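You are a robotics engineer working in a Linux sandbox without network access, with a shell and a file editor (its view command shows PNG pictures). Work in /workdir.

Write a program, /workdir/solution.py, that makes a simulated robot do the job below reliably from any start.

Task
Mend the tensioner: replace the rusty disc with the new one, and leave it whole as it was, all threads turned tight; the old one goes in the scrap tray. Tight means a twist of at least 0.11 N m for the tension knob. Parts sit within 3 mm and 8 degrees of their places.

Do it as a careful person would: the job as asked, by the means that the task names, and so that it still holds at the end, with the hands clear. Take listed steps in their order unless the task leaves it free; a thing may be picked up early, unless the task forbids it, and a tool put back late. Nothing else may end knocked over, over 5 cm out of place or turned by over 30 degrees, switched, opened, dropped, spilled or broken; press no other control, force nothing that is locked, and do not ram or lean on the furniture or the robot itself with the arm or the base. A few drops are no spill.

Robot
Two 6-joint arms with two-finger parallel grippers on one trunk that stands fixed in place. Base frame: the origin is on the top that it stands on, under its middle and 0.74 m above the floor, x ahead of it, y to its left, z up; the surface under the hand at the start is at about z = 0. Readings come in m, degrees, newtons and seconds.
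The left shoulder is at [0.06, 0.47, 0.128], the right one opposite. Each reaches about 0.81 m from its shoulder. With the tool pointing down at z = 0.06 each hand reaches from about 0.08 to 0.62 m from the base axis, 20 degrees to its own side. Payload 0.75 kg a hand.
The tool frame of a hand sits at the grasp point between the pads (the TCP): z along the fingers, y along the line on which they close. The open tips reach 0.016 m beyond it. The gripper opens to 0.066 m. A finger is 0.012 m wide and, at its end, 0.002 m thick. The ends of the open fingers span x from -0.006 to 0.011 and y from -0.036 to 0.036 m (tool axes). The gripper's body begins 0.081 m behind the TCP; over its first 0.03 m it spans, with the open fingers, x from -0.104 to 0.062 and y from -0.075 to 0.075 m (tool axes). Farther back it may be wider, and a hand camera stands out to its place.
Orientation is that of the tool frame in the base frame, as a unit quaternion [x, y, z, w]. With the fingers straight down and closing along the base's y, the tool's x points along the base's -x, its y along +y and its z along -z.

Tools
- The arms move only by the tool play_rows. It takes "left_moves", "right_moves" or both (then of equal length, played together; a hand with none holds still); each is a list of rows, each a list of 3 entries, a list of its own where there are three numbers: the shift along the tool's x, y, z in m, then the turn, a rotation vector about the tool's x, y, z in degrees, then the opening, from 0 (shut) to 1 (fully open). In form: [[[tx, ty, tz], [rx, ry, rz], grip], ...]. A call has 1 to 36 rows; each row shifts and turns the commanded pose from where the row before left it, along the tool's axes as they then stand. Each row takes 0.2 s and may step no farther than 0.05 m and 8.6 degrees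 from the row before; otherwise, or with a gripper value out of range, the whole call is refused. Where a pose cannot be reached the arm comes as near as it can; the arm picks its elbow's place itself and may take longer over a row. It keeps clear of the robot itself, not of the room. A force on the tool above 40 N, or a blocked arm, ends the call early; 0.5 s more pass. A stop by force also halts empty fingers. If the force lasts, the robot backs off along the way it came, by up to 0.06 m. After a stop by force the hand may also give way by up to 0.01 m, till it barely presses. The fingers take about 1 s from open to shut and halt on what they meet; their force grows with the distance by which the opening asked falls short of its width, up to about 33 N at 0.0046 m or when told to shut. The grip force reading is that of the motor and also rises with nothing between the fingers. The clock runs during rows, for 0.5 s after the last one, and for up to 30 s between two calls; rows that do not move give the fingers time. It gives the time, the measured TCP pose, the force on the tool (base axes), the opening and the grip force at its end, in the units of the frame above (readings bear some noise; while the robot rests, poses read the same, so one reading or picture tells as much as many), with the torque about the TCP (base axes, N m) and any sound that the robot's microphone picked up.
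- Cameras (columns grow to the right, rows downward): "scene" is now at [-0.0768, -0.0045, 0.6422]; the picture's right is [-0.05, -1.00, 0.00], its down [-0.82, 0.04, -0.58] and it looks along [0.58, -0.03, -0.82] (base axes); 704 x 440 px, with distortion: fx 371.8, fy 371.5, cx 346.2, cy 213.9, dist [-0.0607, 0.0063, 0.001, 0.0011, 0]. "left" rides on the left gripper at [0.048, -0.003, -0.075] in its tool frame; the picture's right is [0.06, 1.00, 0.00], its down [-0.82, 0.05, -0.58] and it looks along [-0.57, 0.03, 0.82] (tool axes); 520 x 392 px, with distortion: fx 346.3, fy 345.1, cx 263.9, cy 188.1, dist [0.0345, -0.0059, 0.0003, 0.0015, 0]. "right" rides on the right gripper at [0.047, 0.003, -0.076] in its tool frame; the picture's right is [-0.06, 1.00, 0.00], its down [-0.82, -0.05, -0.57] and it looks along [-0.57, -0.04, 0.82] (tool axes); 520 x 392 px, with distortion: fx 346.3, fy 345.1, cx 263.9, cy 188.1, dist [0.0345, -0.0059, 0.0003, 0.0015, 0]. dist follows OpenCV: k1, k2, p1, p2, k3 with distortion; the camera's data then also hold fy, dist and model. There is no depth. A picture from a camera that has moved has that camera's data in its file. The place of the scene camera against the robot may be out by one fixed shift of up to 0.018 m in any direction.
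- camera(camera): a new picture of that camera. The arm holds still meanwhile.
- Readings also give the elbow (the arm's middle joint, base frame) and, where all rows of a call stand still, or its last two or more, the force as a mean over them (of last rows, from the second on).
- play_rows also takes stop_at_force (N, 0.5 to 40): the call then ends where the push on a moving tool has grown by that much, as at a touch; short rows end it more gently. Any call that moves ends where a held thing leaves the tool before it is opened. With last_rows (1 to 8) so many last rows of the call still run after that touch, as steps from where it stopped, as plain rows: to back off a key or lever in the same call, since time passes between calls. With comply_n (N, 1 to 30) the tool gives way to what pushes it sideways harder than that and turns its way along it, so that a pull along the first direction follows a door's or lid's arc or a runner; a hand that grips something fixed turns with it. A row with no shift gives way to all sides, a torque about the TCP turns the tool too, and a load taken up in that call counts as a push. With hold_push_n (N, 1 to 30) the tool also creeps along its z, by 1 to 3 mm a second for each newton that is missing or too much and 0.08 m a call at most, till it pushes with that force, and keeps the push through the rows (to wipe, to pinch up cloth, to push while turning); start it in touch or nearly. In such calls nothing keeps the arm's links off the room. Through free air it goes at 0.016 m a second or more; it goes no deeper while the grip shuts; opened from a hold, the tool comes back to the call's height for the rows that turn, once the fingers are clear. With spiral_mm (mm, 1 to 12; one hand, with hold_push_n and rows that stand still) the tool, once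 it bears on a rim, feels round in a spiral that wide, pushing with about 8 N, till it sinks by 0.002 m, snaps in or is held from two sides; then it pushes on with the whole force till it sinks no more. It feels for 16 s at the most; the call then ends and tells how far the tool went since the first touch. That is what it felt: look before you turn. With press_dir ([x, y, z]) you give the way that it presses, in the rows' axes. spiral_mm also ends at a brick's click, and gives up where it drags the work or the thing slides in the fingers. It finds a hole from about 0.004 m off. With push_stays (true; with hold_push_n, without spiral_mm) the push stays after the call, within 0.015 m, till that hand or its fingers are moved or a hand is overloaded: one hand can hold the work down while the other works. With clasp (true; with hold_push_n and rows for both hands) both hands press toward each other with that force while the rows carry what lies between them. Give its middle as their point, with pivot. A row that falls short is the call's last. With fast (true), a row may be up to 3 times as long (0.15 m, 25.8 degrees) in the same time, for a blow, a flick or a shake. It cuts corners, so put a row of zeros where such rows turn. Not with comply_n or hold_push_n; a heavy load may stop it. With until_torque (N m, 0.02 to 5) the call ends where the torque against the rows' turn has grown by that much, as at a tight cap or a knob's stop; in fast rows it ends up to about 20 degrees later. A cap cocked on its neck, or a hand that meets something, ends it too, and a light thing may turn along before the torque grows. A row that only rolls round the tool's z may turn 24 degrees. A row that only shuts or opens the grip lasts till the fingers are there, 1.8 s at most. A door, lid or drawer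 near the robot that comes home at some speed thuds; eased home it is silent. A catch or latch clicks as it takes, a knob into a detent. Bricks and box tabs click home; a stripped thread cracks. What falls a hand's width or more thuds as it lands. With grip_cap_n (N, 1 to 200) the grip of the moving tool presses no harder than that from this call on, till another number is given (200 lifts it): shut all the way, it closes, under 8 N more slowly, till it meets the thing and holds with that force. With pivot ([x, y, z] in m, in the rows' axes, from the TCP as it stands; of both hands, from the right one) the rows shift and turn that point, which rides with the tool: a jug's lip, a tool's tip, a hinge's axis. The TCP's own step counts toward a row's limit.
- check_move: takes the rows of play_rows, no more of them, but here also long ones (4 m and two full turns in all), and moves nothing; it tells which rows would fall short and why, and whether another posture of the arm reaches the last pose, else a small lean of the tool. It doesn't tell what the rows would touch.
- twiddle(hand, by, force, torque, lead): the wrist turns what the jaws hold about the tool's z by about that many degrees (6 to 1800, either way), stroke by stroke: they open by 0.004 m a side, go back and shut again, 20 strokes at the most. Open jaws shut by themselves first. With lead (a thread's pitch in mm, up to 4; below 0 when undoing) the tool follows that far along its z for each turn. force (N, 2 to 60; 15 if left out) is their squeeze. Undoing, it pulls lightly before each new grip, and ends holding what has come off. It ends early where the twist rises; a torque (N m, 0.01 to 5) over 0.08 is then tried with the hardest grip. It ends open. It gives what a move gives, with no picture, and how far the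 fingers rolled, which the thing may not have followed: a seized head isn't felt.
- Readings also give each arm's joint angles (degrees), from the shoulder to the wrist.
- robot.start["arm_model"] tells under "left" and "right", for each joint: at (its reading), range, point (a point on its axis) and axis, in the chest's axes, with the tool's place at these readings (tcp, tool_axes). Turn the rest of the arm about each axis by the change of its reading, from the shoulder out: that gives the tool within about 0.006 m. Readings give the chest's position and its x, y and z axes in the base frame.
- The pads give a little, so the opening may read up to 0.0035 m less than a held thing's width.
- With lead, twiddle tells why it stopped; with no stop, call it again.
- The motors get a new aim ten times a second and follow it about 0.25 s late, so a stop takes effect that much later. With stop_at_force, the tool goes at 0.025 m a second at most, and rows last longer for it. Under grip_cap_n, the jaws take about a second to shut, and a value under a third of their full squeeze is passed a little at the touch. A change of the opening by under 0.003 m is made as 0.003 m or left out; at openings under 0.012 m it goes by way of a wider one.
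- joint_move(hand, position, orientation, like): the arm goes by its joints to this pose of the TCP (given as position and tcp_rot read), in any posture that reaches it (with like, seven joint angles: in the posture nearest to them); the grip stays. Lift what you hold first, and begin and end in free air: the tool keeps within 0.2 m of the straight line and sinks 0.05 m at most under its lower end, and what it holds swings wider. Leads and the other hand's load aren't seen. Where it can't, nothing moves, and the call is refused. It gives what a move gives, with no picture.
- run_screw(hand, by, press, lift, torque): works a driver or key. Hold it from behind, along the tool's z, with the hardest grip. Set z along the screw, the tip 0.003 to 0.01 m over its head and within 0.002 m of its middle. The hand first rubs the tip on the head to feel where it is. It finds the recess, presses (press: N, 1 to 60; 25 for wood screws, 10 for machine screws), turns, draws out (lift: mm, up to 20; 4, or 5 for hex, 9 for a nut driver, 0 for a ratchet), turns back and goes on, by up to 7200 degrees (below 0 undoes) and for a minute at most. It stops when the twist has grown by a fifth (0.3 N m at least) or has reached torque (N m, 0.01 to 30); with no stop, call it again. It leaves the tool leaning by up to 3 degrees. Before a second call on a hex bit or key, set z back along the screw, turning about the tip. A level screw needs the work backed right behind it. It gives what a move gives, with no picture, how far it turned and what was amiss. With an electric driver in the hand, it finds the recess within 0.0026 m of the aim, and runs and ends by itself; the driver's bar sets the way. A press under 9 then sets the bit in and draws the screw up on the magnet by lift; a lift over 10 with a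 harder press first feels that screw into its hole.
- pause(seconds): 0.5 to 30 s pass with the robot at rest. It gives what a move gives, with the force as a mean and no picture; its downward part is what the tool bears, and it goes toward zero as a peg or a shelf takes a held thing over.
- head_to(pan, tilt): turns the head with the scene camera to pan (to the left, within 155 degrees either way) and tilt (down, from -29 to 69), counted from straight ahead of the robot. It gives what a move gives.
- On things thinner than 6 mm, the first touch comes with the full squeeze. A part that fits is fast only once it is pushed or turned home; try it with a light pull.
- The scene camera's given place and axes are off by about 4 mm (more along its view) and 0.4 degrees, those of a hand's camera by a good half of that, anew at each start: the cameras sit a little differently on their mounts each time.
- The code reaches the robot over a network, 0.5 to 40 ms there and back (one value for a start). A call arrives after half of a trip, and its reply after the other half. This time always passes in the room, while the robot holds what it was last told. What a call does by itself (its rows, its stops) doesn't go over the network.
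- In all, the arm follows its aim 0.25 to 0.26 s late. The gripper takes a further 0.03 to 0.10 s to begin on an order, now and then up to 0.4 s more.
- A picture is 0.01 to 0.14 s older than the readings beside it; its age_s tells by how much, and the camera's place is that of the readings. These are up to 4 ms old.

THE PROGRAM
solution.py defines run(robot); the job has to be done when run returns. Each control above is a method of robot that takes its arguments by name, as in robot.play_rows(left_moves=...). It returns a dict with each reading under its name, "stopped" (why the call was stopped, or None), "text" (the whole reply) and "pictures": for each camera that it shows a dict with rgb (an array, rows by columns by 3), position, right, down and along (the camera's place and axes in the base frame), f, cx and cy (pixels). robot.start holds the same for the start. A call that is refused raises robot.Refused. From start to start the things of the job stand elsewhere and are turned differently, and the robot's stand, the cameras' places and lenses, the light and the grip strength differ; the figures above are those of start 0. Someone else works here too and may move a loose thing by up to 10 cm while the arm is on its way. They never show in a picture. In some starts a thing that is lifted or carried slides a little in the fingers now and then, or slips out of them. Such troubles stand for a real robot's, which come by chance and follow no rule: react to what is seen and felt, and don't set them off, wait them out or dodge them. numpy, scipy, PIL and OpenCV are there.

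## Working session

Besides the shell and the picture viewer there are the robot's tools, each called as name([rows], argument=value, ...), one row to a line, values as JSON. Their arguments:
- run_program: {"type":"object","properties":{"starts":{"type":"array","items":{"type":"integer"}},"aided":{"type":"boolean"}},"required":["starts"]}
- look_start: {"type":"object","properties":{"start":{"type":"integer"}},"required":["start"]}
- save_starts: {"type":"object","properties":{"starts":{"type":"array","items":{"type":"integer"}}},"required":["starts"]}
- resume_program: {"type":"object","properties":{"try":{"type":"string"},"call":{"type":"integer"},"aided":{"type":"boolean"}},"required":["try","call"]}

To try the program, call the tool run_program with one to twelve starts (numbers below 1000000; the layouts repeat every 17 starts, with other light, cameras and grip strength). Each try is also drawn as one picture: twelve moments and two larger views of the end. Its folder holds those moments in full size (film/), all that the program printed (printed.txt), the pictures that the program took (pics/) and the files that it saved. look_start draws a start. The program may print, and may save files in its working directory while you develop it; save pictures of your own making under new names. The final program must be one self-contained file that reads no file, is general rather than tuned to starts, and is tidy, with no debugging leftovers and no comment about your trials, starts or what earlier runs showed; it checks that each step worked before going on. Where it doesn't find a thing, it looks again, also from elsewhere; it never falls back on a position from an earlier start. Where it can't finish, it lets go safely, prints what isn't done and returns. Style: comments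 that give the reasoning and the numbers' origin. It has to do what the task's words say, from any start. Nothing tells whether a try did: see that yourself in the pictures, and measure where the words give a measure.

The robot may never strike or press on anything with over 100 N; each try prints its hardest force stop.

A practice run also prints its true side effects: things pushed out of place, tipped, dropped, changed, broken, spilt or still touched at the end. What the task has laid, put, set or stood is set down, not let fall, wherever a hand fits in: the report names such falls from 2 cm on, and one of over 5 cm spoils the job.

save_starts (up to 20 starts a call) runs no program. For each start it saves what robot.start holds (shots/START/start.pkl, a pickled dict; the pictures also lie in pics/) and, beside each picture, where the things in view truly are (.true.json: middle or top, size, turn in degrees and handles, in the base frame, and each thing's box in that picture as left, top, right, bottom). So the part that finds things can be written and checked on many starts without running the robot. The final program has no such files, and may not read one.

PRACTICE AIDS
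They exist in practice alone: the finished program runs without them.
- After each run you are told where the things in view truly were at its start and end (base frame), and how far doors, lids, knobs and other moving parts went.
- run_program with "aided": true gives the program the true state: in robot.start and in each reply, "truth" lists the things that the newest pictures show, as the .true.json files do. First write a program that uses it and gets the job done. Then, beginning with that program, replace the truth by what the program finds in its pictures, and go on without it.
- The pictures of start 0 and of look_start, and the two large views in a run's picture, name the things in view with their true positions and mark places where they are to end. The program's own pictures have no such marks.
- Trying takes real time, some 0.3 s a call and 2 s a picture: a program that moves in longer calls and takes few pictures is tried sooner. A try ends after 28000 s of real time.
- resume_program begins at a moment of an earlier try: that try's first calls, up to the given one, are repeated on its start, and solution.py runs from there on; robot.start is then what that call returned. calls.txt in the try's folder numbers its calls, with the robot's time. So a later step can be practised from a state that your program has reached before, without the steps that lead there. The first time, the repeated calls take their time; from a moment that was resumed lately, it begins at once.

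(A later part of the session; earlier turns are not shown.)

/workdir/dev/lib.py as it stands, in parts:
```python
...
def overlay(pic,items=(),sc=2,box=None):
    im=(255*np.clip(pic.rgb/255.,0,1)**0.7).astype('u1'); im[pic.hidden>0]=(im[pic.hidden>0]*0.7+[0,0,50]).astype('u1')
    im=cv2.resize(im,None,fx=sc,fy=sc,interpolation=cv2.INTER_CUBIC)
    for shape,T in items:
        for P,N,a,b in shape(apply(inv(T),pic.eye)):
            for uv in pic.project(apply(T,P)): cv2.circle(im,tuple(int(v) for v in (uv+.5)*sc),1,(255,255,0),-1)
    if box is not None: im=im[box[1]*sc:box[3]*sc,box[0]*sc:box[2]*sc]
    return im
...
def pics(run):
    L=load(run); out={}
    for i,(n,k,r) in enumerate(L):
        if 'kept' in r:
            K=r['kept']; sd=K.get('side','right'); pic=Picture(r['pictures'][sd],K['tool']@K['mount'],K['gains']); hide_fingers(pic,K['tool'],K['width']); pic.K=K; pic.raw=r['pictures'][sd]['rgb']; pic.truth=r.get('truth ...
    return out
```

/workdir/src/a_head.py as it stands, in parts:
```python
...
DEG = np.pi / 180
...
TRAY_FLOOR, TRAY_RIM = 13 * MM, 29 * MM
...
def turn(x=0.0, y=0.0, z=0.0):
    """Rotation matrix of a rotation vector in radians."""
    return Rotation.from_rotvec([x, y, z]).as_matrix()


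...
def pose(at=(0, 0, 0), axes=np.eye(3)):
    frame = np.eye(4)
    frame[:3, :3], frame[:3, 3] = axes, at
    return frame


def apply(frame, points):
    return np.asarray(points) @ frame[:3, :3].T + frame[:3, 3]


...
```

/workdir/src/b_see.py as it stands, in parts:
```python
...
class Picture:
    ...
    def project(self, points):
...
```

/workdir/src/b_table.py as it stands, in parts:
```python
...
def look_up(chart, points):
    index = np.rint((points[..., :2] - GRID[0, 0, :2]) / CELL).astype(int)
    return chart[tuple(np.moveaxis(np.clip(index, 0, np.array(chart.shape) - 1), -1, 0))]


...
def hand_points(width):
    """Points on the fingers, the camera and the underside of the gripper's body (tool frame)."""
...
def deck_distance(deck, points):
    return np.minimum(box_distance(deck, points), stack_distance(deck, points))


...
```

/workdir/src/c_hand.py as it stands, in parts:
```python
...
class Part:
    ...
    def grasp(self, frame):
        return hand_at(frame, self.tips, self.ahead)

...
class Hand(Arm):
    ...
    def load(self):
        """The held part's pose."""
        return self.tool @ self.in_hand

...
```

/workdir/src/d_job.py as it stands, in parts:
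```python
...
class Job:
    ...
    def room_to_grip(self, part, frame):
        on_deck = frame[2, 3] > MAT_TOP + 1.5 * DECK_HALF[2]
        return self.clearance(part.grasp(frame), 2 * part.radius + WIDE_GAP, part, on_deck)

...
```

```bash
cd /workdir/runs; for s in 211 213; do echo "== $s"; grep -v "       move" 018_start$s/dbg.txt | grep -B22 -A22 "HITCH"; done; echo == 212;  grep -v "       move" 018_start212/dbg.txt | grep -B14 -A22 "HITCH the rusty disc slipped"; echo == 208;  grep -v "       move" 018_start208/dbg.txt | grep -B10 -A22 "HITCH the rusty disc slipped"
```

```text
== 211
129   seen rusty disc 10.2248 [-1.04 -4.9   1.02] 48 1.0
131   seen rusty disc 9.8099 [-0.06  0.41 -0.41] 48 1.0
133   seen rusty disc 9.5783 [-0.22 -0.02 -0.23] 48 1.0
137   touch [-1.16 -0.59 -0.67] F [-0.6 -0.3 -0.4]
139   grip rusty disc 220.2 [-1.56  0.21 -1.27] w 0.0296 F [ 0.  -3.9  0.5]
141   in hand [ 4.9   0.   16.09] [ 4.99  0.05 15.83] 35 0.97
143   tray [0.253, 0.205, 0.013] 9.908 0.0155 1.0
146   touch [-1.35 -0.82  0.03] F [0.1 0.3 0.9]
149   in tray 1.0 1.0
149 === step 5 236.7
151   fetch new disc right [0.232, -0.218, 0.019] 9.908 0.0157
153   seen new disc 19.3811 [2.   0.09 0.38] 46 0.96
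155   seen new disc 19.3246 [-0.27  0.25 -0.06] 48 1.0
157   seen new disc 19.3789 [-0.04 -0.1   0.05] 47 0.98
160   grip new disc 251.6 [-0.45  0.11  0.28] w 0.0287 F [ 0.1 -0.3  1.2]
162   in hand [ 3.83  0.   14.04] [ 3.37 -0.02 14.2 ] 26 0.79
164   deck [0.45 0.51 0.02] [-0.    0.   -0.08] 55 0.38 [nan 1.  0.9]
164   in hand [ 3.37 -0.02 14.2 ] [ 3.4  -0.04 14.09] 11 0.33
167 !! play_rows 263.9 ["stopped in row 10 (right hand): the force on the tool changed by as much as was asked; the commanded pose now lies on the row's line, as far along as "]
167   probe new disc 2.2704
168   pressed 5.6479 [0.4 0.8 0.8]
174   seated new disc 33.3209 38.0
174 HITCH the new disc sticks on the post
180   skew right [-0.14  2.73  0.11] [0.   0.   0.06] [-0.39  0.76 -0.31] [0. 0. 0. 0.]
182   skew right [-0.26  2.72 -0.15] [0.   0.   0.08] [-0.49  0.79 -0.02] [0. 0. 0. 0.]
184   skew right [ 0.18  2.4  -0.42] [0.   0.   0.03] [-0.18  0.24  0.05] [0. 0. 0. 0.]
184   survey [0.2802, -0.0624, 0.009] [0.   0.   9.48] new [0.2337, -0.2178, 0.0194]
186   deck [ 0.57 -0.38  0.08] [-0.   -0.    0.46] 84 0.51 [nan  1.  1.]
191   grip new disc 299.4 [-0.26  0.13 -0.4 ] w 0.0284 F [ 0.7  1.5 -0.1]
193   lower disc 0.37563702
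196   deck [-0.43  0.12  0.07] [-0.    0.    0.04] 67 0.42 [nan  1.  1.]
196   in hand [ 3.6   0.   14.74] [ 3.89 -0.02 14.67] 11 0.33
199   probe new disc 7.8442
203   seated new disc 37.6489 38.0
205 === step 6 322.8
205   fetch spring cup right [0.3701, -0.0713, 0.0091] 97.9901 0.0106
207   seen spring cup 9.1735 [0.01 0.16 0.04] 23 0.48
209   seen spring cup 9.1043 [ 0.26  0.16 -0.07] 19 0.4
211   seen spring cup 9.0865 [-0.48  0.38 -0.02] 20 0.42
216   grip spring cup 337.6 [-0.    0.42  0.61] w 0.0186 F [ 0.   2.5 -0.1]
218   in hand [ 2.89  0.   18.74] [ 3.13 -0.08 18.69] 12 0.33
220   deck [-0.19 -0.81  0.03] [-0.    0.    0.09] 78 0.48 [nan  1.  1.]
220   in hand [ 3.13 -0.08 18.69] [ 2.74 -0.1  18.69] 12 0.35
224   probe spring cup 6.9327
227   seated spring cup 35.9268 36.0
== 213
55   pull [-0.5  0.6 -2.6]
58   park knob [0.198, -0.13, 0.009] -0.8718
60   in hand [-0.14  0.   19.33] [-0.18 -0.01 19.26] 19 0.54
63   touch [-0.48  0.01  0.3 ] F [-1.   0.1  0.7]
66   seen knob 9.0442 [-0.7   0.12  0.34] 30 0.62
66 === step 3 103.3
68   deck [-0.    0.54  0.07] [-0.   -0.    0.32] 56 0.5 [nan 1.  0.9]
72   grip spring cup 112.0 [-0.58  0.57 -0.31] w 0.0187 F [0.2 0.7 0.2]
73   park spring cup [0.35, -0.11, 0.009] -88.5505
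75   in hand [ 3.89  0.   19.66] [ 3.65  0.02 19.98] 18 0.51
78   touch [ 0.08  0.45 -0.58] F [-0.3 -1.3 -0.7]
81   seen spring cup 9.5502 [-0.99  1.59 -0.04] 31 0.65
81 === step 4 128.7
83   deck [0.07 0.1  0.01] [ 0.   -0.    0.08] 59 0.5 [nan  1.  1.]
88   grip rusty disc 141.9 [-1.22  0.88 -0.4 ] w 0.0295 F [0.5 1.3 0. ]
90   lower disc 0.017246334
94   grip rusty disc 150.0 [-1.42  0.78 -0.2 ] w 0.0293 F [ 1.2  0.  -0.1]
96   lower disc 0.029971533
102   grip rusty disc 160.7 [-1.12  0.68 -0.2 ] w 0.0288 F [-0.3  0.3 -0.5]
104   lower disc 0.020656444
111   grip rusty disc 172.8 [-0.72  0.48 -0.2 ] w 0.0283 F [ 2.   0.6 -0.7]
113   lower disc 0.025033178
115 HITCH the two discs do not part
120   skew right [ 0.63 -2.32  3.09] [0.   0.   0.57] [-0.09  0.12 -0.52] [0. 0. 1. 0.]
122   skew right [ 0.45 -2.31  3.36] [0.   0.   0.47] [-0.03 -0.35  0.1 ] [0. 0. 1. 0.]
124   survey [0.2644, -0.095, 0.009] [0.0, 0.0, 0.0396] new [0.182, -0.278, 0.019]
126   deck [0.34 0.87 0.02] [ 0.   -0.   -0.64] 59 0.5 [nan 1.  0.9]
130   grip rusty disc 199.3 [-0.29  0.71 -1.09] w 0.0283 F [-2.7 -3.5  1.3]
132   lower disc 0.37838283
133   park rusty disc [0.198, 0.0, 0.009] -0.5993
135   in hand [ 3.57  0.   15.95] [ 3.2   0.   14.87] 34 1.0
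138   touch [-1.9  -0.94 -1.8 ] F [-0.7 -4.  -1.1]
141   seen rusty disc 8.9378 [-0.2  -0.36 -1.85] 48 1.0
145   skew left [0.56 1.75 0.33] [0.   0.   1.37] [-4.13 -0.48 -1.37] [0. 0. 0. 0.]
147   skew left [0.5  1.48 0.4 ] [0.   0.   0.79] [-3.63 -0.33  0.57] [0. 0. 0. 0.]
147   fetch rusty disc left [0.1998, 0.0005, 0.0089] -0.5993 0.0061
149   seen rusty disc 8.7675 [-0.77  3.47 -0.17] 48 1.0
151   seen rusty disc 8.699 [-0.23  0.35 -0.07] 48 1.0
153   seen rusty disc 8.725 [0.02 0.13 0.03] 48 1.0
159   touch [-0.94 -0.49 -0.22] F [-0.7  0.   1. ]
161   grip rusty disc 243.0 [-1.34 -0.59 -0.82] w 0.0283 F [-0.1  0.2  0.4]
163   in hand [ 4.65  0.   15.66] [ 4.31  0.01 15.35] 34 1.0
165   tray [0.2508, 0.141, 0.013] -0.5993 0.0155 1.0
168   touch [-1.76 -0.69 -0.54] F [-0.1 -1.1  6.7]
171   in tray 1.0 1.0
== 212
94   park rusty disc [0.214, -0.03, 0.009] -87.6529
96   in hand [ 3.75  0.   15.58] [ 4.48 -0.04 15.56] 33 0.97
99   touch [-0.78  1.82 -0.73] F [0.2 1.6 0.4]
102   seen rusty disc 10.0068 [ 0.36 -0.22  0.29] 48 1.0
106   skew left [ 2.19 -2.07 -0.18] [ 0.    0.   -2.06] [-6.79  1.19  2.06] [0. 0. 0. 0.]
108   skew left [ 2.34 -2.1  -0.4 ] [ 0.    0.   -3.12] [-6.5   0.34  1.06] [0. 0. 0. 0.]
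108   fetch rusty disc left [0.2152, -0.0321, 0.01] -87.6529 0.0105
110   seen rusty disc 8.8996 [-1.84 -0.13 -1.11] 48 1.0
112   seen rusty disc 8.5362 [ 0.16 -0.12 -0.36] 48 1.0
114   seen rusty disc 8.6217 [0.5  0.05 0.09] 48 1.0
118   touch [-1.13  0.74 -1.11] F [-2.7  2.7 -0.7]
120   grip rusty disc 208.9 [-0.93  0.74 -1.51] w 0.0283 F [-1.7  3.   0.6]
122   in hand [ 4.12  0.   16.34] [ 4.81 -0.03 15.28] 26 0.76
123 !! play_rows 218.4 ['stopped in row 32 (left hand): the held thing left the tool; the commanded pose is now the measured one']
123 HITCH the rusty disc slipped
128   skew right [ 2.19  1.54 -5.41] [ 0.    0.   -0.19] [ 0.25 -0.3  -0.33] [0. 0. 0. 0.]
130   skew right [ 2.25  1.44 -5.33] [ 0.   0.  -0.2] [-0.23 -0.09  0.01] [0. 0. 0. 0.]
132   skew right [ 2.22  1.33 -5.86] [ 0.   0.  -0.1] [-0.13 -0.45 -0.09] [0. 0. 0. 0.]
132   survey [0.3183, -0.0415, 0.0182] [ 4.32 -0.13 -0.12] new [0.28, -0.292, 0.019]
134       spot [0.24 0.05 0.01] 0.9689913
136   seen rusty disc 10.235 [-0.62  1.1   1.23] 48 1.0
138   fetch rusty disc left [0.2394, 0.0531, 0.0102] -0.1171 0.0
138 HITCH the rusty disc lies too close to something
142   skew right [ 2.24  1.6  -5.37] [ 0.   0.  -0.3] [-0.39  0.91  0.2 ] [0. 0. 0. 0.]
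144   skew right [ 2.28  1.62 -5.26] [ 0.    0.   -0.14] [-0.84  0.88 -0.16] [0. 0. 0. 0.]
146   skew right [ 1.47  1.24 -6.17] [ 0.   0.  -1.5] [-0.89  0.06  1.36] [0. 0. 0. 0.]
146   survey [0.3176, -0.0418, 0.0182] [ 4.33  0.06 -0.05] new [0.28, -0.292, 0.019]
148       spot [0.24 0.05 0.01] 0.9689913
150   seen rusty disc 8.8043 [-0.6   0.53 -0.2 ] 48 1.0
152   fetch rusty disc left [0.2394, 0.0525, 0.0088] -0.0473 0.0
152 HITCH the rusty disc lies too close to something
156   skew right [ 2.44  1.55 -5.24] [ 0.    0.   -0.05] [-0.24 -0.36 -1.45] [0. 0. 0. 0.]
158   skew right [ 2.49  1.57 -5.18] [ 0.    0.   -0.03] [-0.75 -0.17 -0.02] [0. 0. 0. 0.]
160   skew right [ 1.86  1.24 -5.96] [ 0.    0.   -0.82] [-0.98 -0.81  0.79] [0. 0. 0. 0.]
160   survey [0.3176, -0.0411, 0.0185] [ 4.48  0.01 -0.03] new [0.28, -0.292, 0.019]
162       spot [0.24 0.05 0.01] 0.9457355
164   seen rusty disc 9.5222 [-0.7   1.24  0.52] 48 1.0
== 208
66   deck [-0.3   0.06  0.04] [-0.   -0.    0.19] 91 0.57 [nan  1.  1.]
70   grip spring cup 123.9 [-0.14  0.36 -0.35] w 0.0187 F [-1.1 -1.4 -0.2]
71   park spring cup [0.142, -0.14, 0.009] -0.5746
73   in hand [ 3.43  0.   19.7 ] [ 5.28  0.02 19.73] 5 0.14
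76   touch [-0.37  0.57  0.69] F [-0.1  0.1  1.8]
79   seen spring cup 8.3319 [-0.71  0.2   0.03] 32 0.67
79 === step 4 138.5
81   deck [ 0.07 -0.18  0.  ] [-0.   -0.   -0.09] 84 0.58 [nan  1.  1.]
83   grip rusty disc 145.6 [-0.17  0.08 -0.25] w 0.0297 F [ 0.5  0.2 -0.4]
84 !! play_rows 147.4 ['stopped in row 6 (right hand): the held thing left the tool; the commanded pose is now the measured one']
84 HITCH the rusty disc slipped
90   skew right [-2.17 -0.94  0.83] [ 0.    0.   -2.81] [-0.51  0.78  0.12] [0.   0.   0.88 0.  ]
92   skew right [-2.39 -0.87  0.79] [ 0.    0.   -3.05] [-0.18  0.16  0.25] [0.   0.   0.92 0.  ]
94   skew right [-2.04 -0.82  1.08] [ 0.    0.   -1.66] [ 0.12  0.52 -1.39] [0. 0. 1. 0.]
94   survey [0.2093, -0.0349, 0.009] [0.0, 0.0, -0.2362] new [0.17, -0.226, 0.019]
102   deck [0.39 0.39 0.15] [-0.   -0.   -0.16] 62 0.52 [nan  1.  1.]
107   grip rusty disc 182.0 [ 0.72 -0.26 -0.34] w 0.0297 F [-0.3 -1.8  0. ]
109   lower disc 0.31388634
110   park rusty disc [0.31, -0.01, 0.009] -88.3932
112   in hand [ 2.57  0.   15.19] [ 2.92  0.   14.52] 33 1.0
115   touch [-2.02  0.28 -2.92] F [0.6 0.1 0. ]
118   seen rusty disc 10.7348 [ 0.76  0.63 -1.19] 48 1.0
122   skew left [-0.03  3.17  4.66] [0.   0.   2.11] [  4.33 -11.31  -2.11] [0. 0. 0. 0.]
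124   skew left [-0.32  3.26  4.92] [0.   0.   1.98] [  4.2  -10.81   0.13] [0. 0. 0. 0.]
124   fetch rusty disc left [0.3128, -0.0097, 0.0107] -88.3932 0.0132
126   seen rusty disc 9.2697 [-1.99  1.05 -1.47] 48 1.0
128   seen rusty disc 9.0296 [ 0.05 -0.24 -0.24] 48 1.0
130   seen rusty disc 9.0116 [-0.09 -0.31 -0.02] 48 1.0
133   touch [-0.23 -0.57 -0.22] F [-1.1  2.3 -1.1]
135   grip rusty disc 229.1 [-0.83  0.23 -3.32] w 0.0285 F [-2.2  4.  -0.4]
137   in hand [ 3.49  0.   18.18] [ 3.23  0.   16.14] 34 1.0
140   tray [0.1875, 0.1535, 0.013] 87.6068 0.0155 1.0
143   touch [-0.44  0.94 -1.04] F [ 0.  -0.8  3.8]
```

```bash
cd /workdir; ls runs/018_start212/pics | tr '\n' ' '; grep "move" runs/018_start212/dbg.txt | sed -n 50,75p; sed -n 120,130p runs/018_start212/calls.txt | cut -c1-200
```

```text
000_left.json 000_left.png 000_right.json 000_right.png 000_scene.json 000_scene.png 004_scene.json 004_scene.png 006_right.json 006_right.png 009_right.json 009_right.png 011_right.json 011_right.png 013_right.json 013_right.png 026_right.json 026_right.png 034_right.json 034_right.png 043_right.json 043_right.png 051_right.json 051_right.png 060_right.json 060_right.png 068_right.json 068_right.png 081_right.json 081_right.png 088_right.json 088_right.png 091_right.json 091_right.png 101_right.json 101_right.png 108_right.json 108_right.png 110_right.json 110_right.png 118_right.json 118_right.png 122_right.json 122_right.png 129_right.json 129_right.png 134_left.json 134_left.png 136_left.json 136_left.png 139_left.json 139_left.png 141_left.json 141_left.png 143_left.json 143_left.png 148_left.json 148_left.png 152_left.json 152_left.png 157_scene.json 157_scene.png 159_right.json 159_right.png 161_right.json 161_right.png 163_right.json 163_right.png 165_scene.json 165_scene.png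 167_right.json 167_right.png 171_scene.json 171_scene.png 173_right.json 173_right.png 175_right.json 175_right.png 177_right.json 177_right.png 179_scene.json 179_scene.png 181_right.json 181_right.png 185_scene.json 185_scene.png 187_right.json 187_right.png 189_right.json 189_right.png 191_right.json 191_right.png 193_scene.json 193_scene.png 195_right.json 195_right.png 199_scene.json 199_scene.png 201_right.json 201_right.png 203_right.json 203_right.png 205_right.json 205_right.png 207_scene.json 207_scene.png 209_right.json 209_right.png 213_scene.json 213_scene.png 215_right.json 215_right.png 217_right.json 217_right.png 219_right.json 219_right.png 221_scene.json 221_scene.png 223_right.json 223_right.png 227_right.json 227_right.png 229_right.json 229_right.png 232_right.json 232_right.png 234_right.json 234_right.png 237_right.json 237_right.png 239_right.json 239_right.png 247_right.json 247_right.png 262_right.json 262_right.png 264_right.json 264_right.png 266_right.json 266_right.png 269_right.json 269_right.png 272_right.json 272_right.png 275_right.json 275_right.png 286_right.json 286_right.png 289_right.json 289_right.png 291_right.json 291_right.png 293_right.json 293_right.png 297_right.json 297_right.png 300_right.json 300_right.png 302_right.json 302_right.png 307_right.json 307_right.png 324_right.json 324_right.png 331_right.json 331_right.png 338_right.json 338_right.png 346_right.json 346_right.png 354_right.json 354_right.png 363_right.json 363_right.png 383_right.json 383_right.png 121        move l 8 [-1.2  0.5  1.7] F [ 1.9 -4.5 -0.1] *
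125        move l 14 [0.5  0.24 0.62] F [ 0.7 -0.2  0.9] 
127        move r 17 [ 2.7  -1.84  0.69] F [-0.3  0.  -1.2] 
129        move r 5 [ 3.22 -0.99 -1.59] F [-2.6 -4.2 -1.8] 
131        move r 5 [-0.47 -1.06  3.95] F [3.6 3.8 1.6] 
133        move r 14 [ 1.7 -1.3 -3.2] F [0.2 0.4 1.3] 
135        move r 22 [1.   1.49 4.55] F [1.  1.4 0.6] 
137        move r 7 [-0.25 -1.11  5.64] F [2.8 6.1 0.9] *
138        move r 18 [ 1.5 -0.6  2.4] F [ 0.4 -0.7 -0.9] 
141        move r 17 [ 0.3  -0.91 -0.24] F [0.2 0.6 0.4] 
143        move r 5 [ 0.58 -0.14 -0.25] F [-1.4 -1.1 -0.5] 
145        move r 5 [-0.07 -1.81  5.63] F [ 0.3  0.  -1. ] 
147        move r 14 [ 2.3  0.5 -0.7] F [-0.3 -0.8  0.1] 
149        move r 22 [-1.4  -0.3   2.35] F [1.9 3.5 0.9] 
151        move r 7 [-1.1   0.29  9.13] F [1.7 6.  1.3] *
152        move r 18 [0.  1.5 2.5] F [-0.3  0.  -1.1] 
155        move r 17 [ 0.05  0.48 -1.62] F [0.8 2.  1.1] 
157        move r 5 [ 1.66 -0.55 -0.5 ] F [0.7 1.3 1.3] 
159        move r 5 [ 0.43 -1.9   9.08] F [1.4 2.4 0.2] 
161        move r 14 [ 2.1   0.5  -1.48] F [-0.8  1.   1.7] 
163        move r 22 [-1.4   0.5   1.67] F [-0.1 -1.4 -0.4] 
165        move r 7 [-2.08  0.08  4.98] F [2.  5.4 1.2] *
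166        move r 18 [1.2  0.9  1.72] F [0.  1.  0.5] 
169        move r 17 [-1.19 -0.42 -1.34] F [1.  2.9 1.6] 
171        move r 5 [-0.18  0.31  0.74] F [-2.4 -4.5 -2. ] 
173        move r 5 [ 0.13 -2.27  6.09] F [ 0.2  1.  -0.8] 
120 208.9 s play_rows
121 211.0 s play_rows
122 211.0 s camera
123 218.4 s play_rows
124 219.7 s play_rows
125 223.0 s play_rows
126 223.0 s camera
127 227.1 s play_rows
128 227.1 s camera
129 228.9 s play_rows
130 228.9 s camera
```

View /workdir/runs/018_start212/film.png

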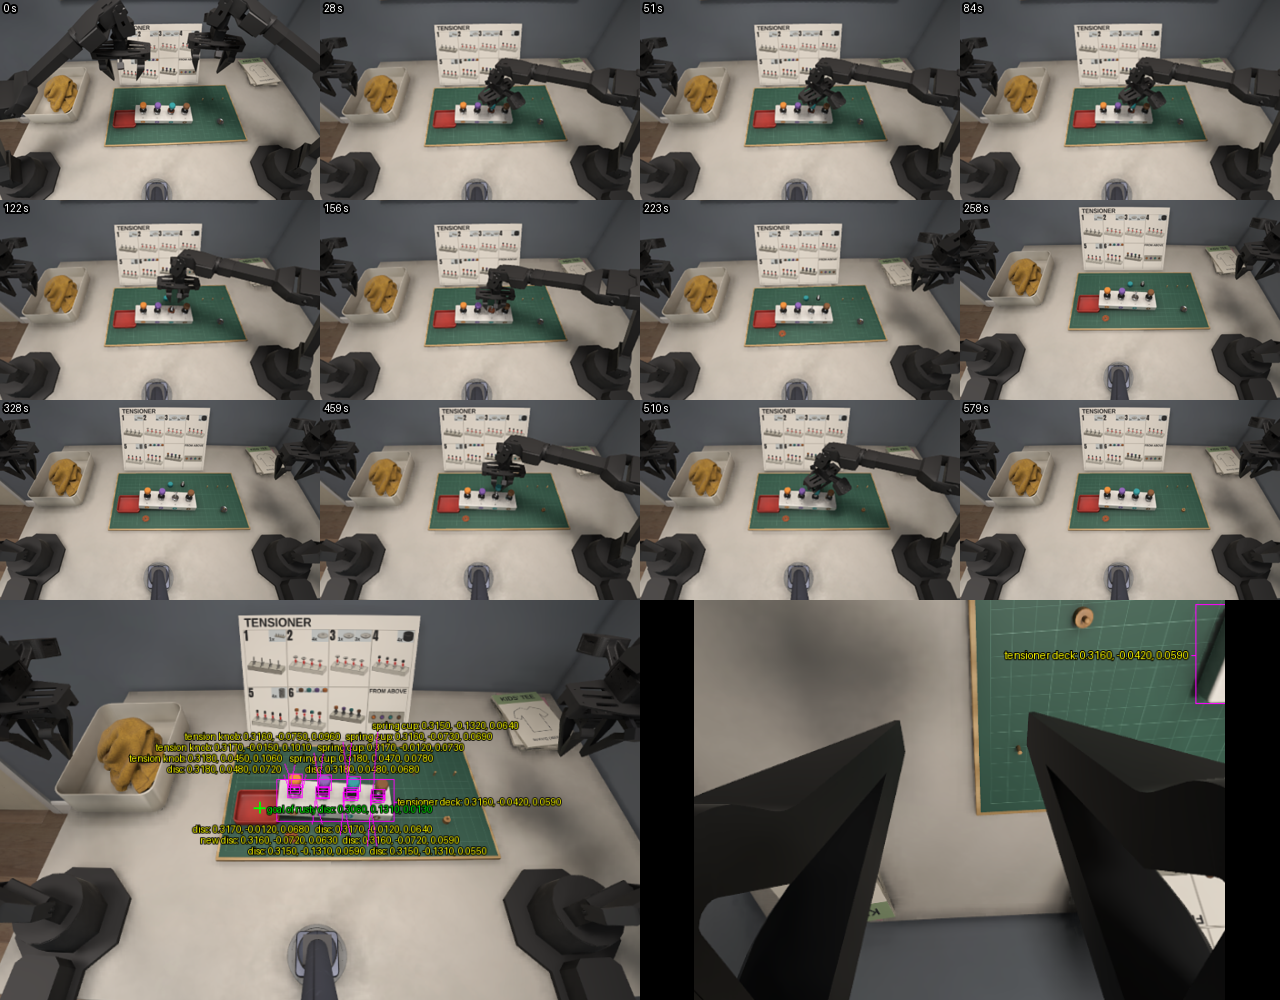

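```bash
cd /workdir; cat dev/idf.py | head -30; cat > /tmp/t2.py <<'EOF'
import sys; sys.path.insert(0,'/workdir/dev')
from lib import *
import zlib, io
L=load('018_start212')
class FR:
    def __init__(s,st): s.start=st
class U(pickle.Unpickler):
    def persistent_load(s,k): return FR(L[0][2]) if k=='robot' else L[0][2] if k=='reply' else globals()[k]
job=U(io.BytesIO(zlib.decompress(open('/workdir/runs/018_start212/state5.z','rb').read()))).load()
fr=pose((0.2394,0.0531,0.0102))
print(job.old.place[:3,3], job.old.lost)
for yaw in (0,30,-30,60,-60,88,-88):
    f=pose(fr[:3,3],turn(z=yaw*DEG)); pts=apply(job.old.grasp(f),hand_points(0.042))
    print(yaw, deck_distance(job.deck,pts).min(), np.maximum(np.abs(look_up(job.tray,pts)),pts[:,2]-TRAY_RIM).min(), job.room_to_grip(job.old,f))
im=np.zeros(job.tray.shape+(3,),'u1'); im[...,1]=job.mat*100; im[...,2]=(job.tray>0)*255; im[...,0]=np.clip(job.room*5000,0,255)
cv2.imwrite('/tmp/a.png',cv2.resize(im[::-1,::-1],None,fx=2,fy=2))
EOF
python /tmp/t2.py
```

```text
from lib import *
class Fake:
    def __init__(s,st): s.start=st
def track(run):
    L=load(run); arm=Arm(Fake(L[0][2]),'right'); aim=arm.read.copy(); q=arm.joints.copy(); out=[]; t0=0
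    for i,(name,k,r) in enumerate(L[1:],1):
        if 'right_position' not in r: continue
        Q=[]
        for sh,rv,g in k.get('right_moves',[]):
            aim=aim@pose(sh,turn(*np.radians(rv))); q=arm.solve(aim,q); Q.append(q)
        arm.note(r)
        out.append(dict(i=i,t=r['time'],Q=np.array(Q).reshape(-1,6),q=arm.joints.copy(),w=r['right_grip_width'],g=k['right_moves'][-1][2] if 'right_moves' in k else None,p=arm.read[:3,3].copy(),stop=r['stopped'] or 'out of reach' in r['text'],name=name,F=r['right_contact_force'],qr=np.radians(r['right_joint angles'])[DRIVEN]))
    return out,arm
if __name__=='__main__':
    T,arm=track('009_start0'); prev=None
    for c in T[:45]:
        if len(c['Q'])>=2 and prev is not None and c['g']>0:
            print(c['i'],len(c['Q']),round(c['t']-prev['t'],1),'dq',((c['q']-prev['q'])/DEG).round(2)[:5],'edge',((c['Q'][-2]-c['q'])/DEG).round(2)[:5],'rest',((c['Q'][-1]-c['q'])/DEG).round(2)[:5],((c['q']-c['qr'])/DEG).round(2)[:3])
        prev=c
[0.2391 0.0533 0.0096] True
0 0.0 0.008787600323557854 0.0
30 0.0 0.020375199615955353 0.0
-30 0.0 0.004699999999999999 0.0
60 0.0 0.0207 0.0
-60 0.0 0.005600000265985727 0.0
88 0.0 0.0127 0.0
-88 0.0 0.014000000432133675 0.0
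```

View /tmp/a.png

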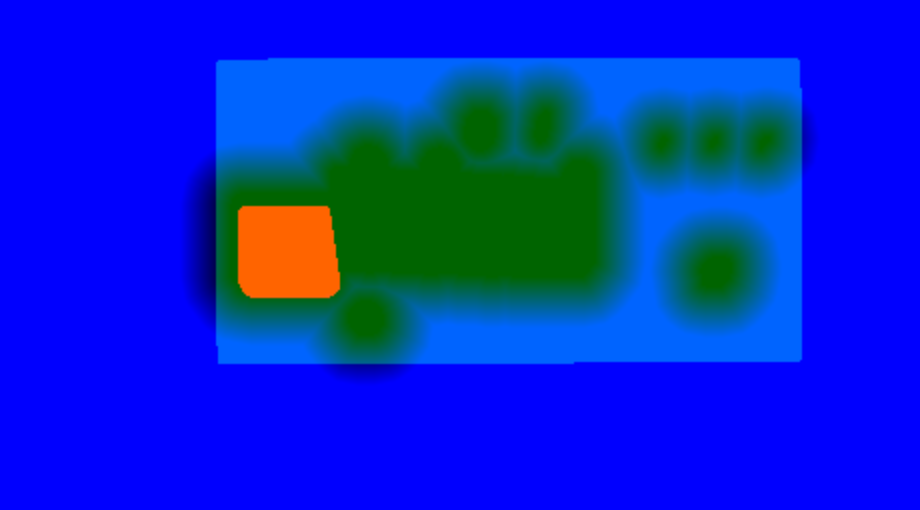

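```bash
cd /workdir; cat > /tmp/t3.py <<'EOF'
import sys; sys.path.insert(0,'/workdir/dev')
from lib import *
P=pics('018_start213'); ims=[]
for i in (83,90,96,113,126,132):
    p=P[i]; c=p.project(apply(p.K['deck'],[0,-0.03,0.06])).astype(int)
    im=overlay(p,sc=2)[max(0,c[1]*2-190):c[1]*2+150,max(0,c[0]*2-160):c[0]*2+160]; im=cv2.resize(im,(320,340)); cv2.putText(im,str(i),(4,16),0,0.6,(255,255,0),1); ims.append(im)
row1=np.hstack(ims[:4]); 
Q=pics('018_start209'); ims2=ims[4:]
for i in (189,191): ims2.append(cv2.resize(overlay(Q[i],sc=1),(320,340)))
cv2.imwrite('/tmp/a.png',np.vstack([row1,np.hstack(ims2)])[...,::-1])
EOF
python /tmp/t3.py; sed -n '/^164   deck/,/^176/p' runs/018_start211/dbg.txt | cut -c1-150
```

```text
164   deck [0.45 0.51 0.02] [-0.    0.   -0.08] 55 0.38 [nan 1.  0.9]
164   in hand [ 3.37 -0.02 14.2 ] [ 3.4  -0.04 14.09] 11 0.33
165        move r 5 [-0.69  0.37 -1.23] F [ 0.3 -0.5 -0.3] 
166        move r 4 [-0.49 -0.33  0.07] F [ 1.3  1.6 -0.3] 
167 !! play_rows 263.9 ["stopped in row 10 (right hand): the force on the tool changed by as much as was asked; the commanded pose now lies on the row
167        move r 16 [ 0.21  0.57 -5.73] F [-0.9 -0.8 -2.6] *
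167   probe new disc 2.2704
168        move r 5 [-0.29 -0.43 -2.33] F [0.4 0.8 0.8] *
168   pressed 5.6479 [0.4 0.8 0.8]
169        move r 7 [-0.15 -0.41 -2.68] F [-1.2 -0.5  1.8] *
170        move r 7 [-0.05 -0.21 -3.27] F [-1.3 -1.1  2.5] *
171        move r 7 [-0.05 -0.41 -2.65] F [0. 0. 3.] *
172        move r 4 [-0.05 -0.31 -4.53] F [-0.3  1.1  0.6] *
173        move r 4 [-0.05 -0.21 -4.53] F [-0.4  1.6 -0.2] *
174        move r 4 [-0.15 -0.11 -4.63] F [0.2 2.1 0.1] *
174   seated new disc 33.3209 38.0
174 HITCH the new disc sticks on the post
176        move r 9 [-0.7   0.27  0.81] F [-0.9 -0.9 -1.4] *
```

View /tmp/a.png

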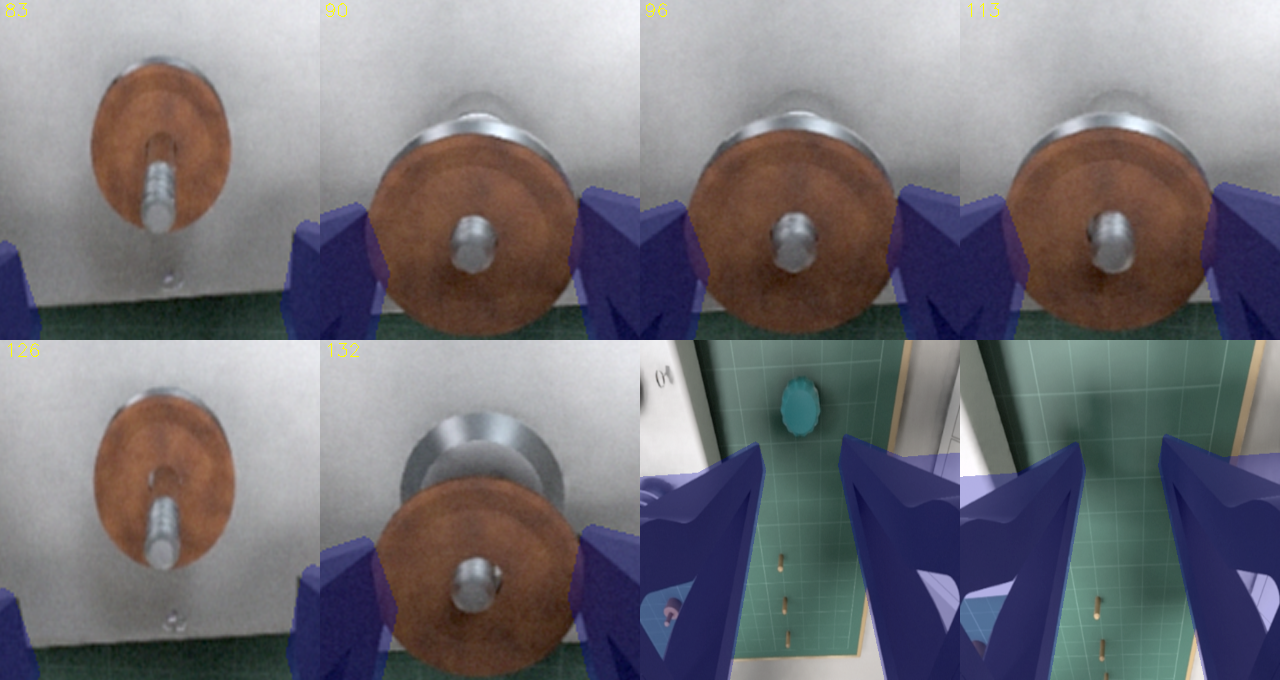

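```bash
cd /workdir; cat dev/x8.py; for d in runs/015_*; do echo $d; grep -v "       move" $d/dbg.txt | grep -i "TEST\|RES\|depth" | cut -c1-150 | head -14; done | head -120
```

```text
def run(robot):
    job = start_job(Job(robot))
    for number, (_, step) in enumerate(job.steps()[:4]):
        skip(job, number)
        if not job.persist(step): return
    skip(job, 4)
    hand = job.right
    job.over_post(job.old)
    out = []
    for k, tips in enumerate([0.5, 1.5, -0.5, 2.3, 0, 1, 2.8, 0.5, 1.5, -0.5, 2.3, 0, 1, 2.8]):
        job.old.tips = tips * MM
        seat = job.on_post(DISC_SEAT)
        try:
            hand.settle(job.old.grasp(seat), 0.7 * MM)
            if not hand.grip(job.old, seat):
                out.append(f"{tips}:miss"); hand.let_go(); continue
            job.slide_to(9 * MM)
            pic = hand.look()
            f = fit(pic, job.old.shape, hand.load, np.r_[2*MM, 2*MM, 4*MM, 0, 0, 0], 10)[0]
            d0 = (inv(hand.tool) @ f)[2, 3] / MM
            stay = lower_disc_seen(pic, seat)
            hand.play(hand.rolling(40 * DEG) + hand.rolling(-40 * DEG) + hand.still(12))
            pic = hand.look()
            f = fit(pic, job.old.shape, hand.load, np.r_[2*MM, 2*MM, 4*MM, 0, 0, 0], 10)[0]
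            d1 = (inv(hand.tool) @ f)[2, 3] / MM
            out.append(f"{tips}:{d0:.1f}>{d1:.1f}{'' if stay else 'L'}")
            job.slide_to(POST_TOP - DISC_SEAT - 2 * MM)
            hand.let_go()
        except Hitch as e:
            out.append(f"{tips}:{e}"); job.old.lost = False
            hand.let_go()
    print(" ".join(out))
runs/015_start0
runs/015_start10
runs/015_start11
runs/015_start12
runs/015_start3
runs/015_start9
```

```bash
cd /workdir; for d in runs/016_* runs/018_*; do echo $d $(grep -v "       move" $d/dbg.txt | grep -A1 "grip rusty disc" | grep -B1 "lower disc" | grep -v "^--" | sed 's/.*\[\(.*\)\] w \([0-9.]*\) F.*/[\1] \2/; s/.*lower disc \(....\).*/-> \1 ;/' | tr '\n' ' ') "| in hand" $(grep -A2 "park rusty" $d/dbg.txt | grep "in hand" | head -1 | sed 's/.*\] \[//'); done
```

```text
runs/016_start100 [ 0.49 -0.14 -0.42] 0.0297 -> 0.39 ; | in hand 3.36 0.02 15.05] 35 1.0
runs/016_start101 [ 0.05 -0.08 -1.08] 0.0297 -> 0.38 ; | in hand 3.08 -0.1 15.62] 34 0.92
runs/016_start102 [-0.37 0.55 -0.27] 0.0297 -> 0.36 ; [ 0.19 0.84 -0.25] 0.0288 -> 0.39 ; | in hand 3.23 -0.08 14.12] 32 0.97
runs/016_start103 [ 0.01 0.28 -0.89] 0.0295 -> 0.35 ; | in hand 4.06 -0. 15.64] 32 0.91
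runs/016_start104 [-0.03 -0.63 0.21] 0.0295 -> 0.34 ; | in hand 3.63 -0.04 14.56] 35 1.0
runs/016_start105 [0.07 0.08 1.18] 0.0298 -> 0.39 ; | in hand 2.63 -0.06 13.49] 35 1.0
runs/016_start106 [-0.1 -0.01 -0.4 ] 0.0297 -> 0.39 ; | in hand 3.62 0.03 14.88] 35 1.0
runs/016_start107 [ 0.52 -0.21 0.04] 0.0298 -> 0.49 ; | in hand 3.94 -0.08 14.66] 35 1.0
runs/016_start108 [ 0.07 0.49 -0.1 ] 0.0296 -> 0.01 ; [-0.43 -0.41 0.7 ] 0.0296 -> 0.42 ; | in hand 3.78 0.01 13.88] 35 1.0
runs/016_start109 [-0.27 -0.02 -0.05] 0.0296 -> 0.01 ; [ 0.13 -0.52 0.05] 0.0296 -> 0.37 ; | in hand 4.14 0.02 14.61] 34 1.0
runs/016_start110 [0.29 0.25 0.32] 0.0296 -> 0.06 ; [ 0.69 -0.15 0.92] 0.0296 -> 0.41 ; | in hand 4.51 -0.04 13.8 ] 32 0.94
runs/016_start111 [-1.79 1.42 -1.39] 0.0297 -> 0.36 ; | in hand 4.7 0.03 15.77] 35 0.97
runs/018_start200 [-0.16 -0.09 -0.2 ] 0.0297 -> 0.33 ; | in hand 3.69 -0.06 14.73] 34 0.94
runs/018_start204 [-0.16 0.35 -0.13] 0.0298 -> 0.38 ; | in hand 3.57 -0.02 14.68] 35 0.95
runs/018_start205 [ 0.14 -0.11 0.43] 0.0296 -> 0.38 ; | in hand 3.2 0. 13.94] 33 0.94
runs/018_start206 [-0.3 -0.35 0.17] 0.0297 -> 0.02 ; [0.5 0.55 0.17] 0.0295 -> 0.38 ; | in hand 3.39 0.03 14.38] 30 0.88
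runs/018_start207 [-0.48 -0.24 -0.8 ] 0.0296 -> 0.03 ; [ 0.62 -0.34 -0.5 ] 0.0296 -> 0.37 ; | in hand 2.79 -0.08 14.72] 35 1.0
runs/018_start208 [ 0.72 -0.26 -0.34] 0.0297 -> 0.31 ; | in hand 2.92 0. 14.52] 33 1.0
runs/018_start209 [ 0.33 -0.02 -0.13] 0.0298 -> 0.40 ; | in hand 3.62 -0.01 14.62] 35 1.0
runs/018_start210 [-0.42 0.1 -0.67] 0.0298 -> 0.38 ; | in hand 4.17 -0.02 15.26] 36 0.97
runs/018_start211 [-0. -0.37 -0.3 ] 0.0296 -> 0.04 ; [ 0.4 -0.17 -0.2 ] 0.0296 -> 0.35 ; | in hand 3.22 -0. 14.52] 35 1.0
runs/018_start212 [-0.39 -0.16 -0.76] 0.0297 -> 0.38 ; | in hand 4.48 -0.04 15.56] 33 0.97
runs/018_start213 [-1.22 0.88 -0.4 ] 0.0295 -> 0.01 ; [-1.42 0.78 -0.2 ] 0.0293 -> 0.02 ; [-1.12 0.68 -0.2 ] 0.0288 -> 0.02 ; [-0.72 0.48 -0.2 ] 0.0283 -> 0.02 ; [-0.29 0.71 -1.09] 0.0283 -> 0.37 ; | in hand 3.2 0. 14.87] 34 1.0
runs/018_start219 [-0.14 -0.16 -0.5 ] 0.0297 -> 0.02 ; [ 0.06 -0.96 0.4 ] 0.0295 -> 0.34 ; | in hand 4.11 0.01 14.16] 33 0.97
```

```bash
cd /workdir/runs; for d in 01[1-8]_*; do if grep -q "left the tool" $d/dbg.txt 2>/dev/null; then echo "== $d"; grep -v "       move" $d/dbg.txt | grep -E "grip |left the tool" | grep -B1 "left the tool" | cut -c1-110 | grep -v "^--"; fi; done
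```

```text
== 011_start1
135 grip spring cup 229.7 [ -19.984 -103.784  -68.584] w 0.029 F [-1.1  6.1  0.2] T -0.01
136 !! play_rows stopped in row 4 (right hand): the held thing left the tool; the commanded pose is now the me
== 011_start13
152 grip knob 234.2 [ 0.33  -0.256  0.35 ] w 0.0259 F [ 0.2  0.4 -1.2] T -0.01
155 !! play_rows stopped in row 7 (right hand): the held thing left the tool; the commanded pose is now the me
202 grip knob 322.4 [-0.609 -0.747  0.042] w 0.0053 F [1.2 0.2 0.5] T 0.04
204 !! play_rows stopped in row 13 (right hand): the held thing left the tool; the commanded pose is now the m
204 -46.44421174426085 stopped in row 13 (right hand): the held thing left the tool; the commanded pose is now
== 011_start4
73 grip spring cup 125.0 [-0.799  0.362  0.085] w 0.0187 F [ 0.7  0.6 -0.7] T -0.03
74 !! play_rows stopped in row 8 (right hand): the held thing left the tool; the commanded pose is now the mea
== 011_start6
106 grip new disc 177.3 [0.427 0.312 0.325] w 0.0291 F [ 0.6  1.3 -0.1] T -0.02
107 !! play_rows stopped in row 5 (right hand): the held thing left the tool; the commanded pose is now the me
== 012_start13
243   grip knob 385.9 [0.75 0.7  1.25] w 0.0255 F [-1.7 -2.2  0. ]
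252 !! play_rows 400.5 ['stopped in row 8 (right hand): the held thing left the tool; the commanded pose is no
== 014_start1
101   grip rusty disc 160.9 [-0.4   0.19 -0.1 ] w 0.0296 F [ 0.5  1.7 -0.5]
105 !! play_rows 168.9 ['stopped in row 9 (right hand): the held thing left the tool; the commanded pose is no
== 014_start2
90   grip rusty disc 142.4 [ 0.16 -0.45 -0.67] w 0.0296 F [0.1 0.7 0.5]
91 !! play_rows 144.1 ['stopped in row 7 (right hand): the held thing left the tool; the commanded pose is now
== 015_start10
144   grip rusty disc 236.6 [0.07 0.41 0.18] w 0.0285 F [0.  0.5 0. ]
145 !! play_rows 238.8 ['stopped in row 5 (right hand): the held thing left the tool; the commanded pose is no
198   grip rusty disc 319.4 [-0.23 -0.19 -0.32] w 0.0285 F [0.6 0.9 0.1]
205 !! play_rows 330.1 ['stopped in row 1 (right hand): the held thing left the tool; the commanded pose is no
== 015_start11
152   grip rusty disc 244.7 [ 0.39  0.29 -0.24] w 0.0285 F [-0.3  0.7  0.3]
153 !! play_rows 246.6 ['stopped in row 3 (right hand): the held thing left the tool; the commanded pose is no
== 015_start12
124   grip rusty disc 199.8 [ 0.04  0.21 -0.65] w 0.0285 F [-1.5 -1.2 -0.9]
125 !! play_rows 201.3 ['stopped in row 3 (right hand): the held thing left the tool; the commanded pose is no
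147   grip rusty disc 233.8 [-0.36  0.71 -0.45] w 0.0285 F [ 0.8 -0.3  1.3]
148 !! play_rows 235.4 ['stopped in row 3 (right hand): the held thing left the tool; the commanded pose is no
214   grip rusty disc 333.1 [-0.16  0.11 -0.45] w 0.0285 F [-0.6  0.   0.1]
215 !! play_rows 334.1 ['stopped in row 3 (right hand): the held thing left the tool; the commanded pose is no
== 015_start3
216   grip rusty disc 336.8 [-0.52 -0.39  0.08] w 0.0295 F [ 0.5 -0.9 -0.3]
219 !! play_rows 340.2 ['stopped in row 2 (right hand): the held thing left the tool; the commanded pose is no
== 015_start9
144   grip rusty disc 230.6 [-0.92  0.37 -0.62] w 0.0285 F [-0.7 -1.9  0. ]
145 !! play_rows 232.4 ['stopped in row 7 (right hand): the held thing left the tool; the commanded pose is no
190   grip rusty disc 299.7 [-0.02  0.57 -0.22] w 0.0285 F [-0.9 -0.6  0.2]
191 !! play_rows 301.6 ['stopped in row 6 (right hand): the held thing left the tool; the commanded pose is no
== 016_start102
93   grip rusty disc 149.4 [-0.37  0.55 -0.27] w 0.0297 F [-0.6 -0.6 -0.1]
96 !! play_rows 153.3 ['stopped in row 6 (right hand): the held thing left the tool; the commanded pose is now
== 018_start208
83   grip rusty disc 145.6 [-0.17  0.08 -0.25] w 0.0297 F [ 0.5  0.2 -0.4]
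84 !! play_rows 147.4 ['stopped in row 6 (right hand): the held thing left the tool; the commanded pose is now
== 018_start212
120   grip rusty disc 208.9 [-0.93  0.74 -1.51] w 0.0283 F [-1.7  3.   0.6]
123 !! play_rows 218.4 ['stopped in row 32 (left hand): the held thing left the tool; the commanded pose is no
```

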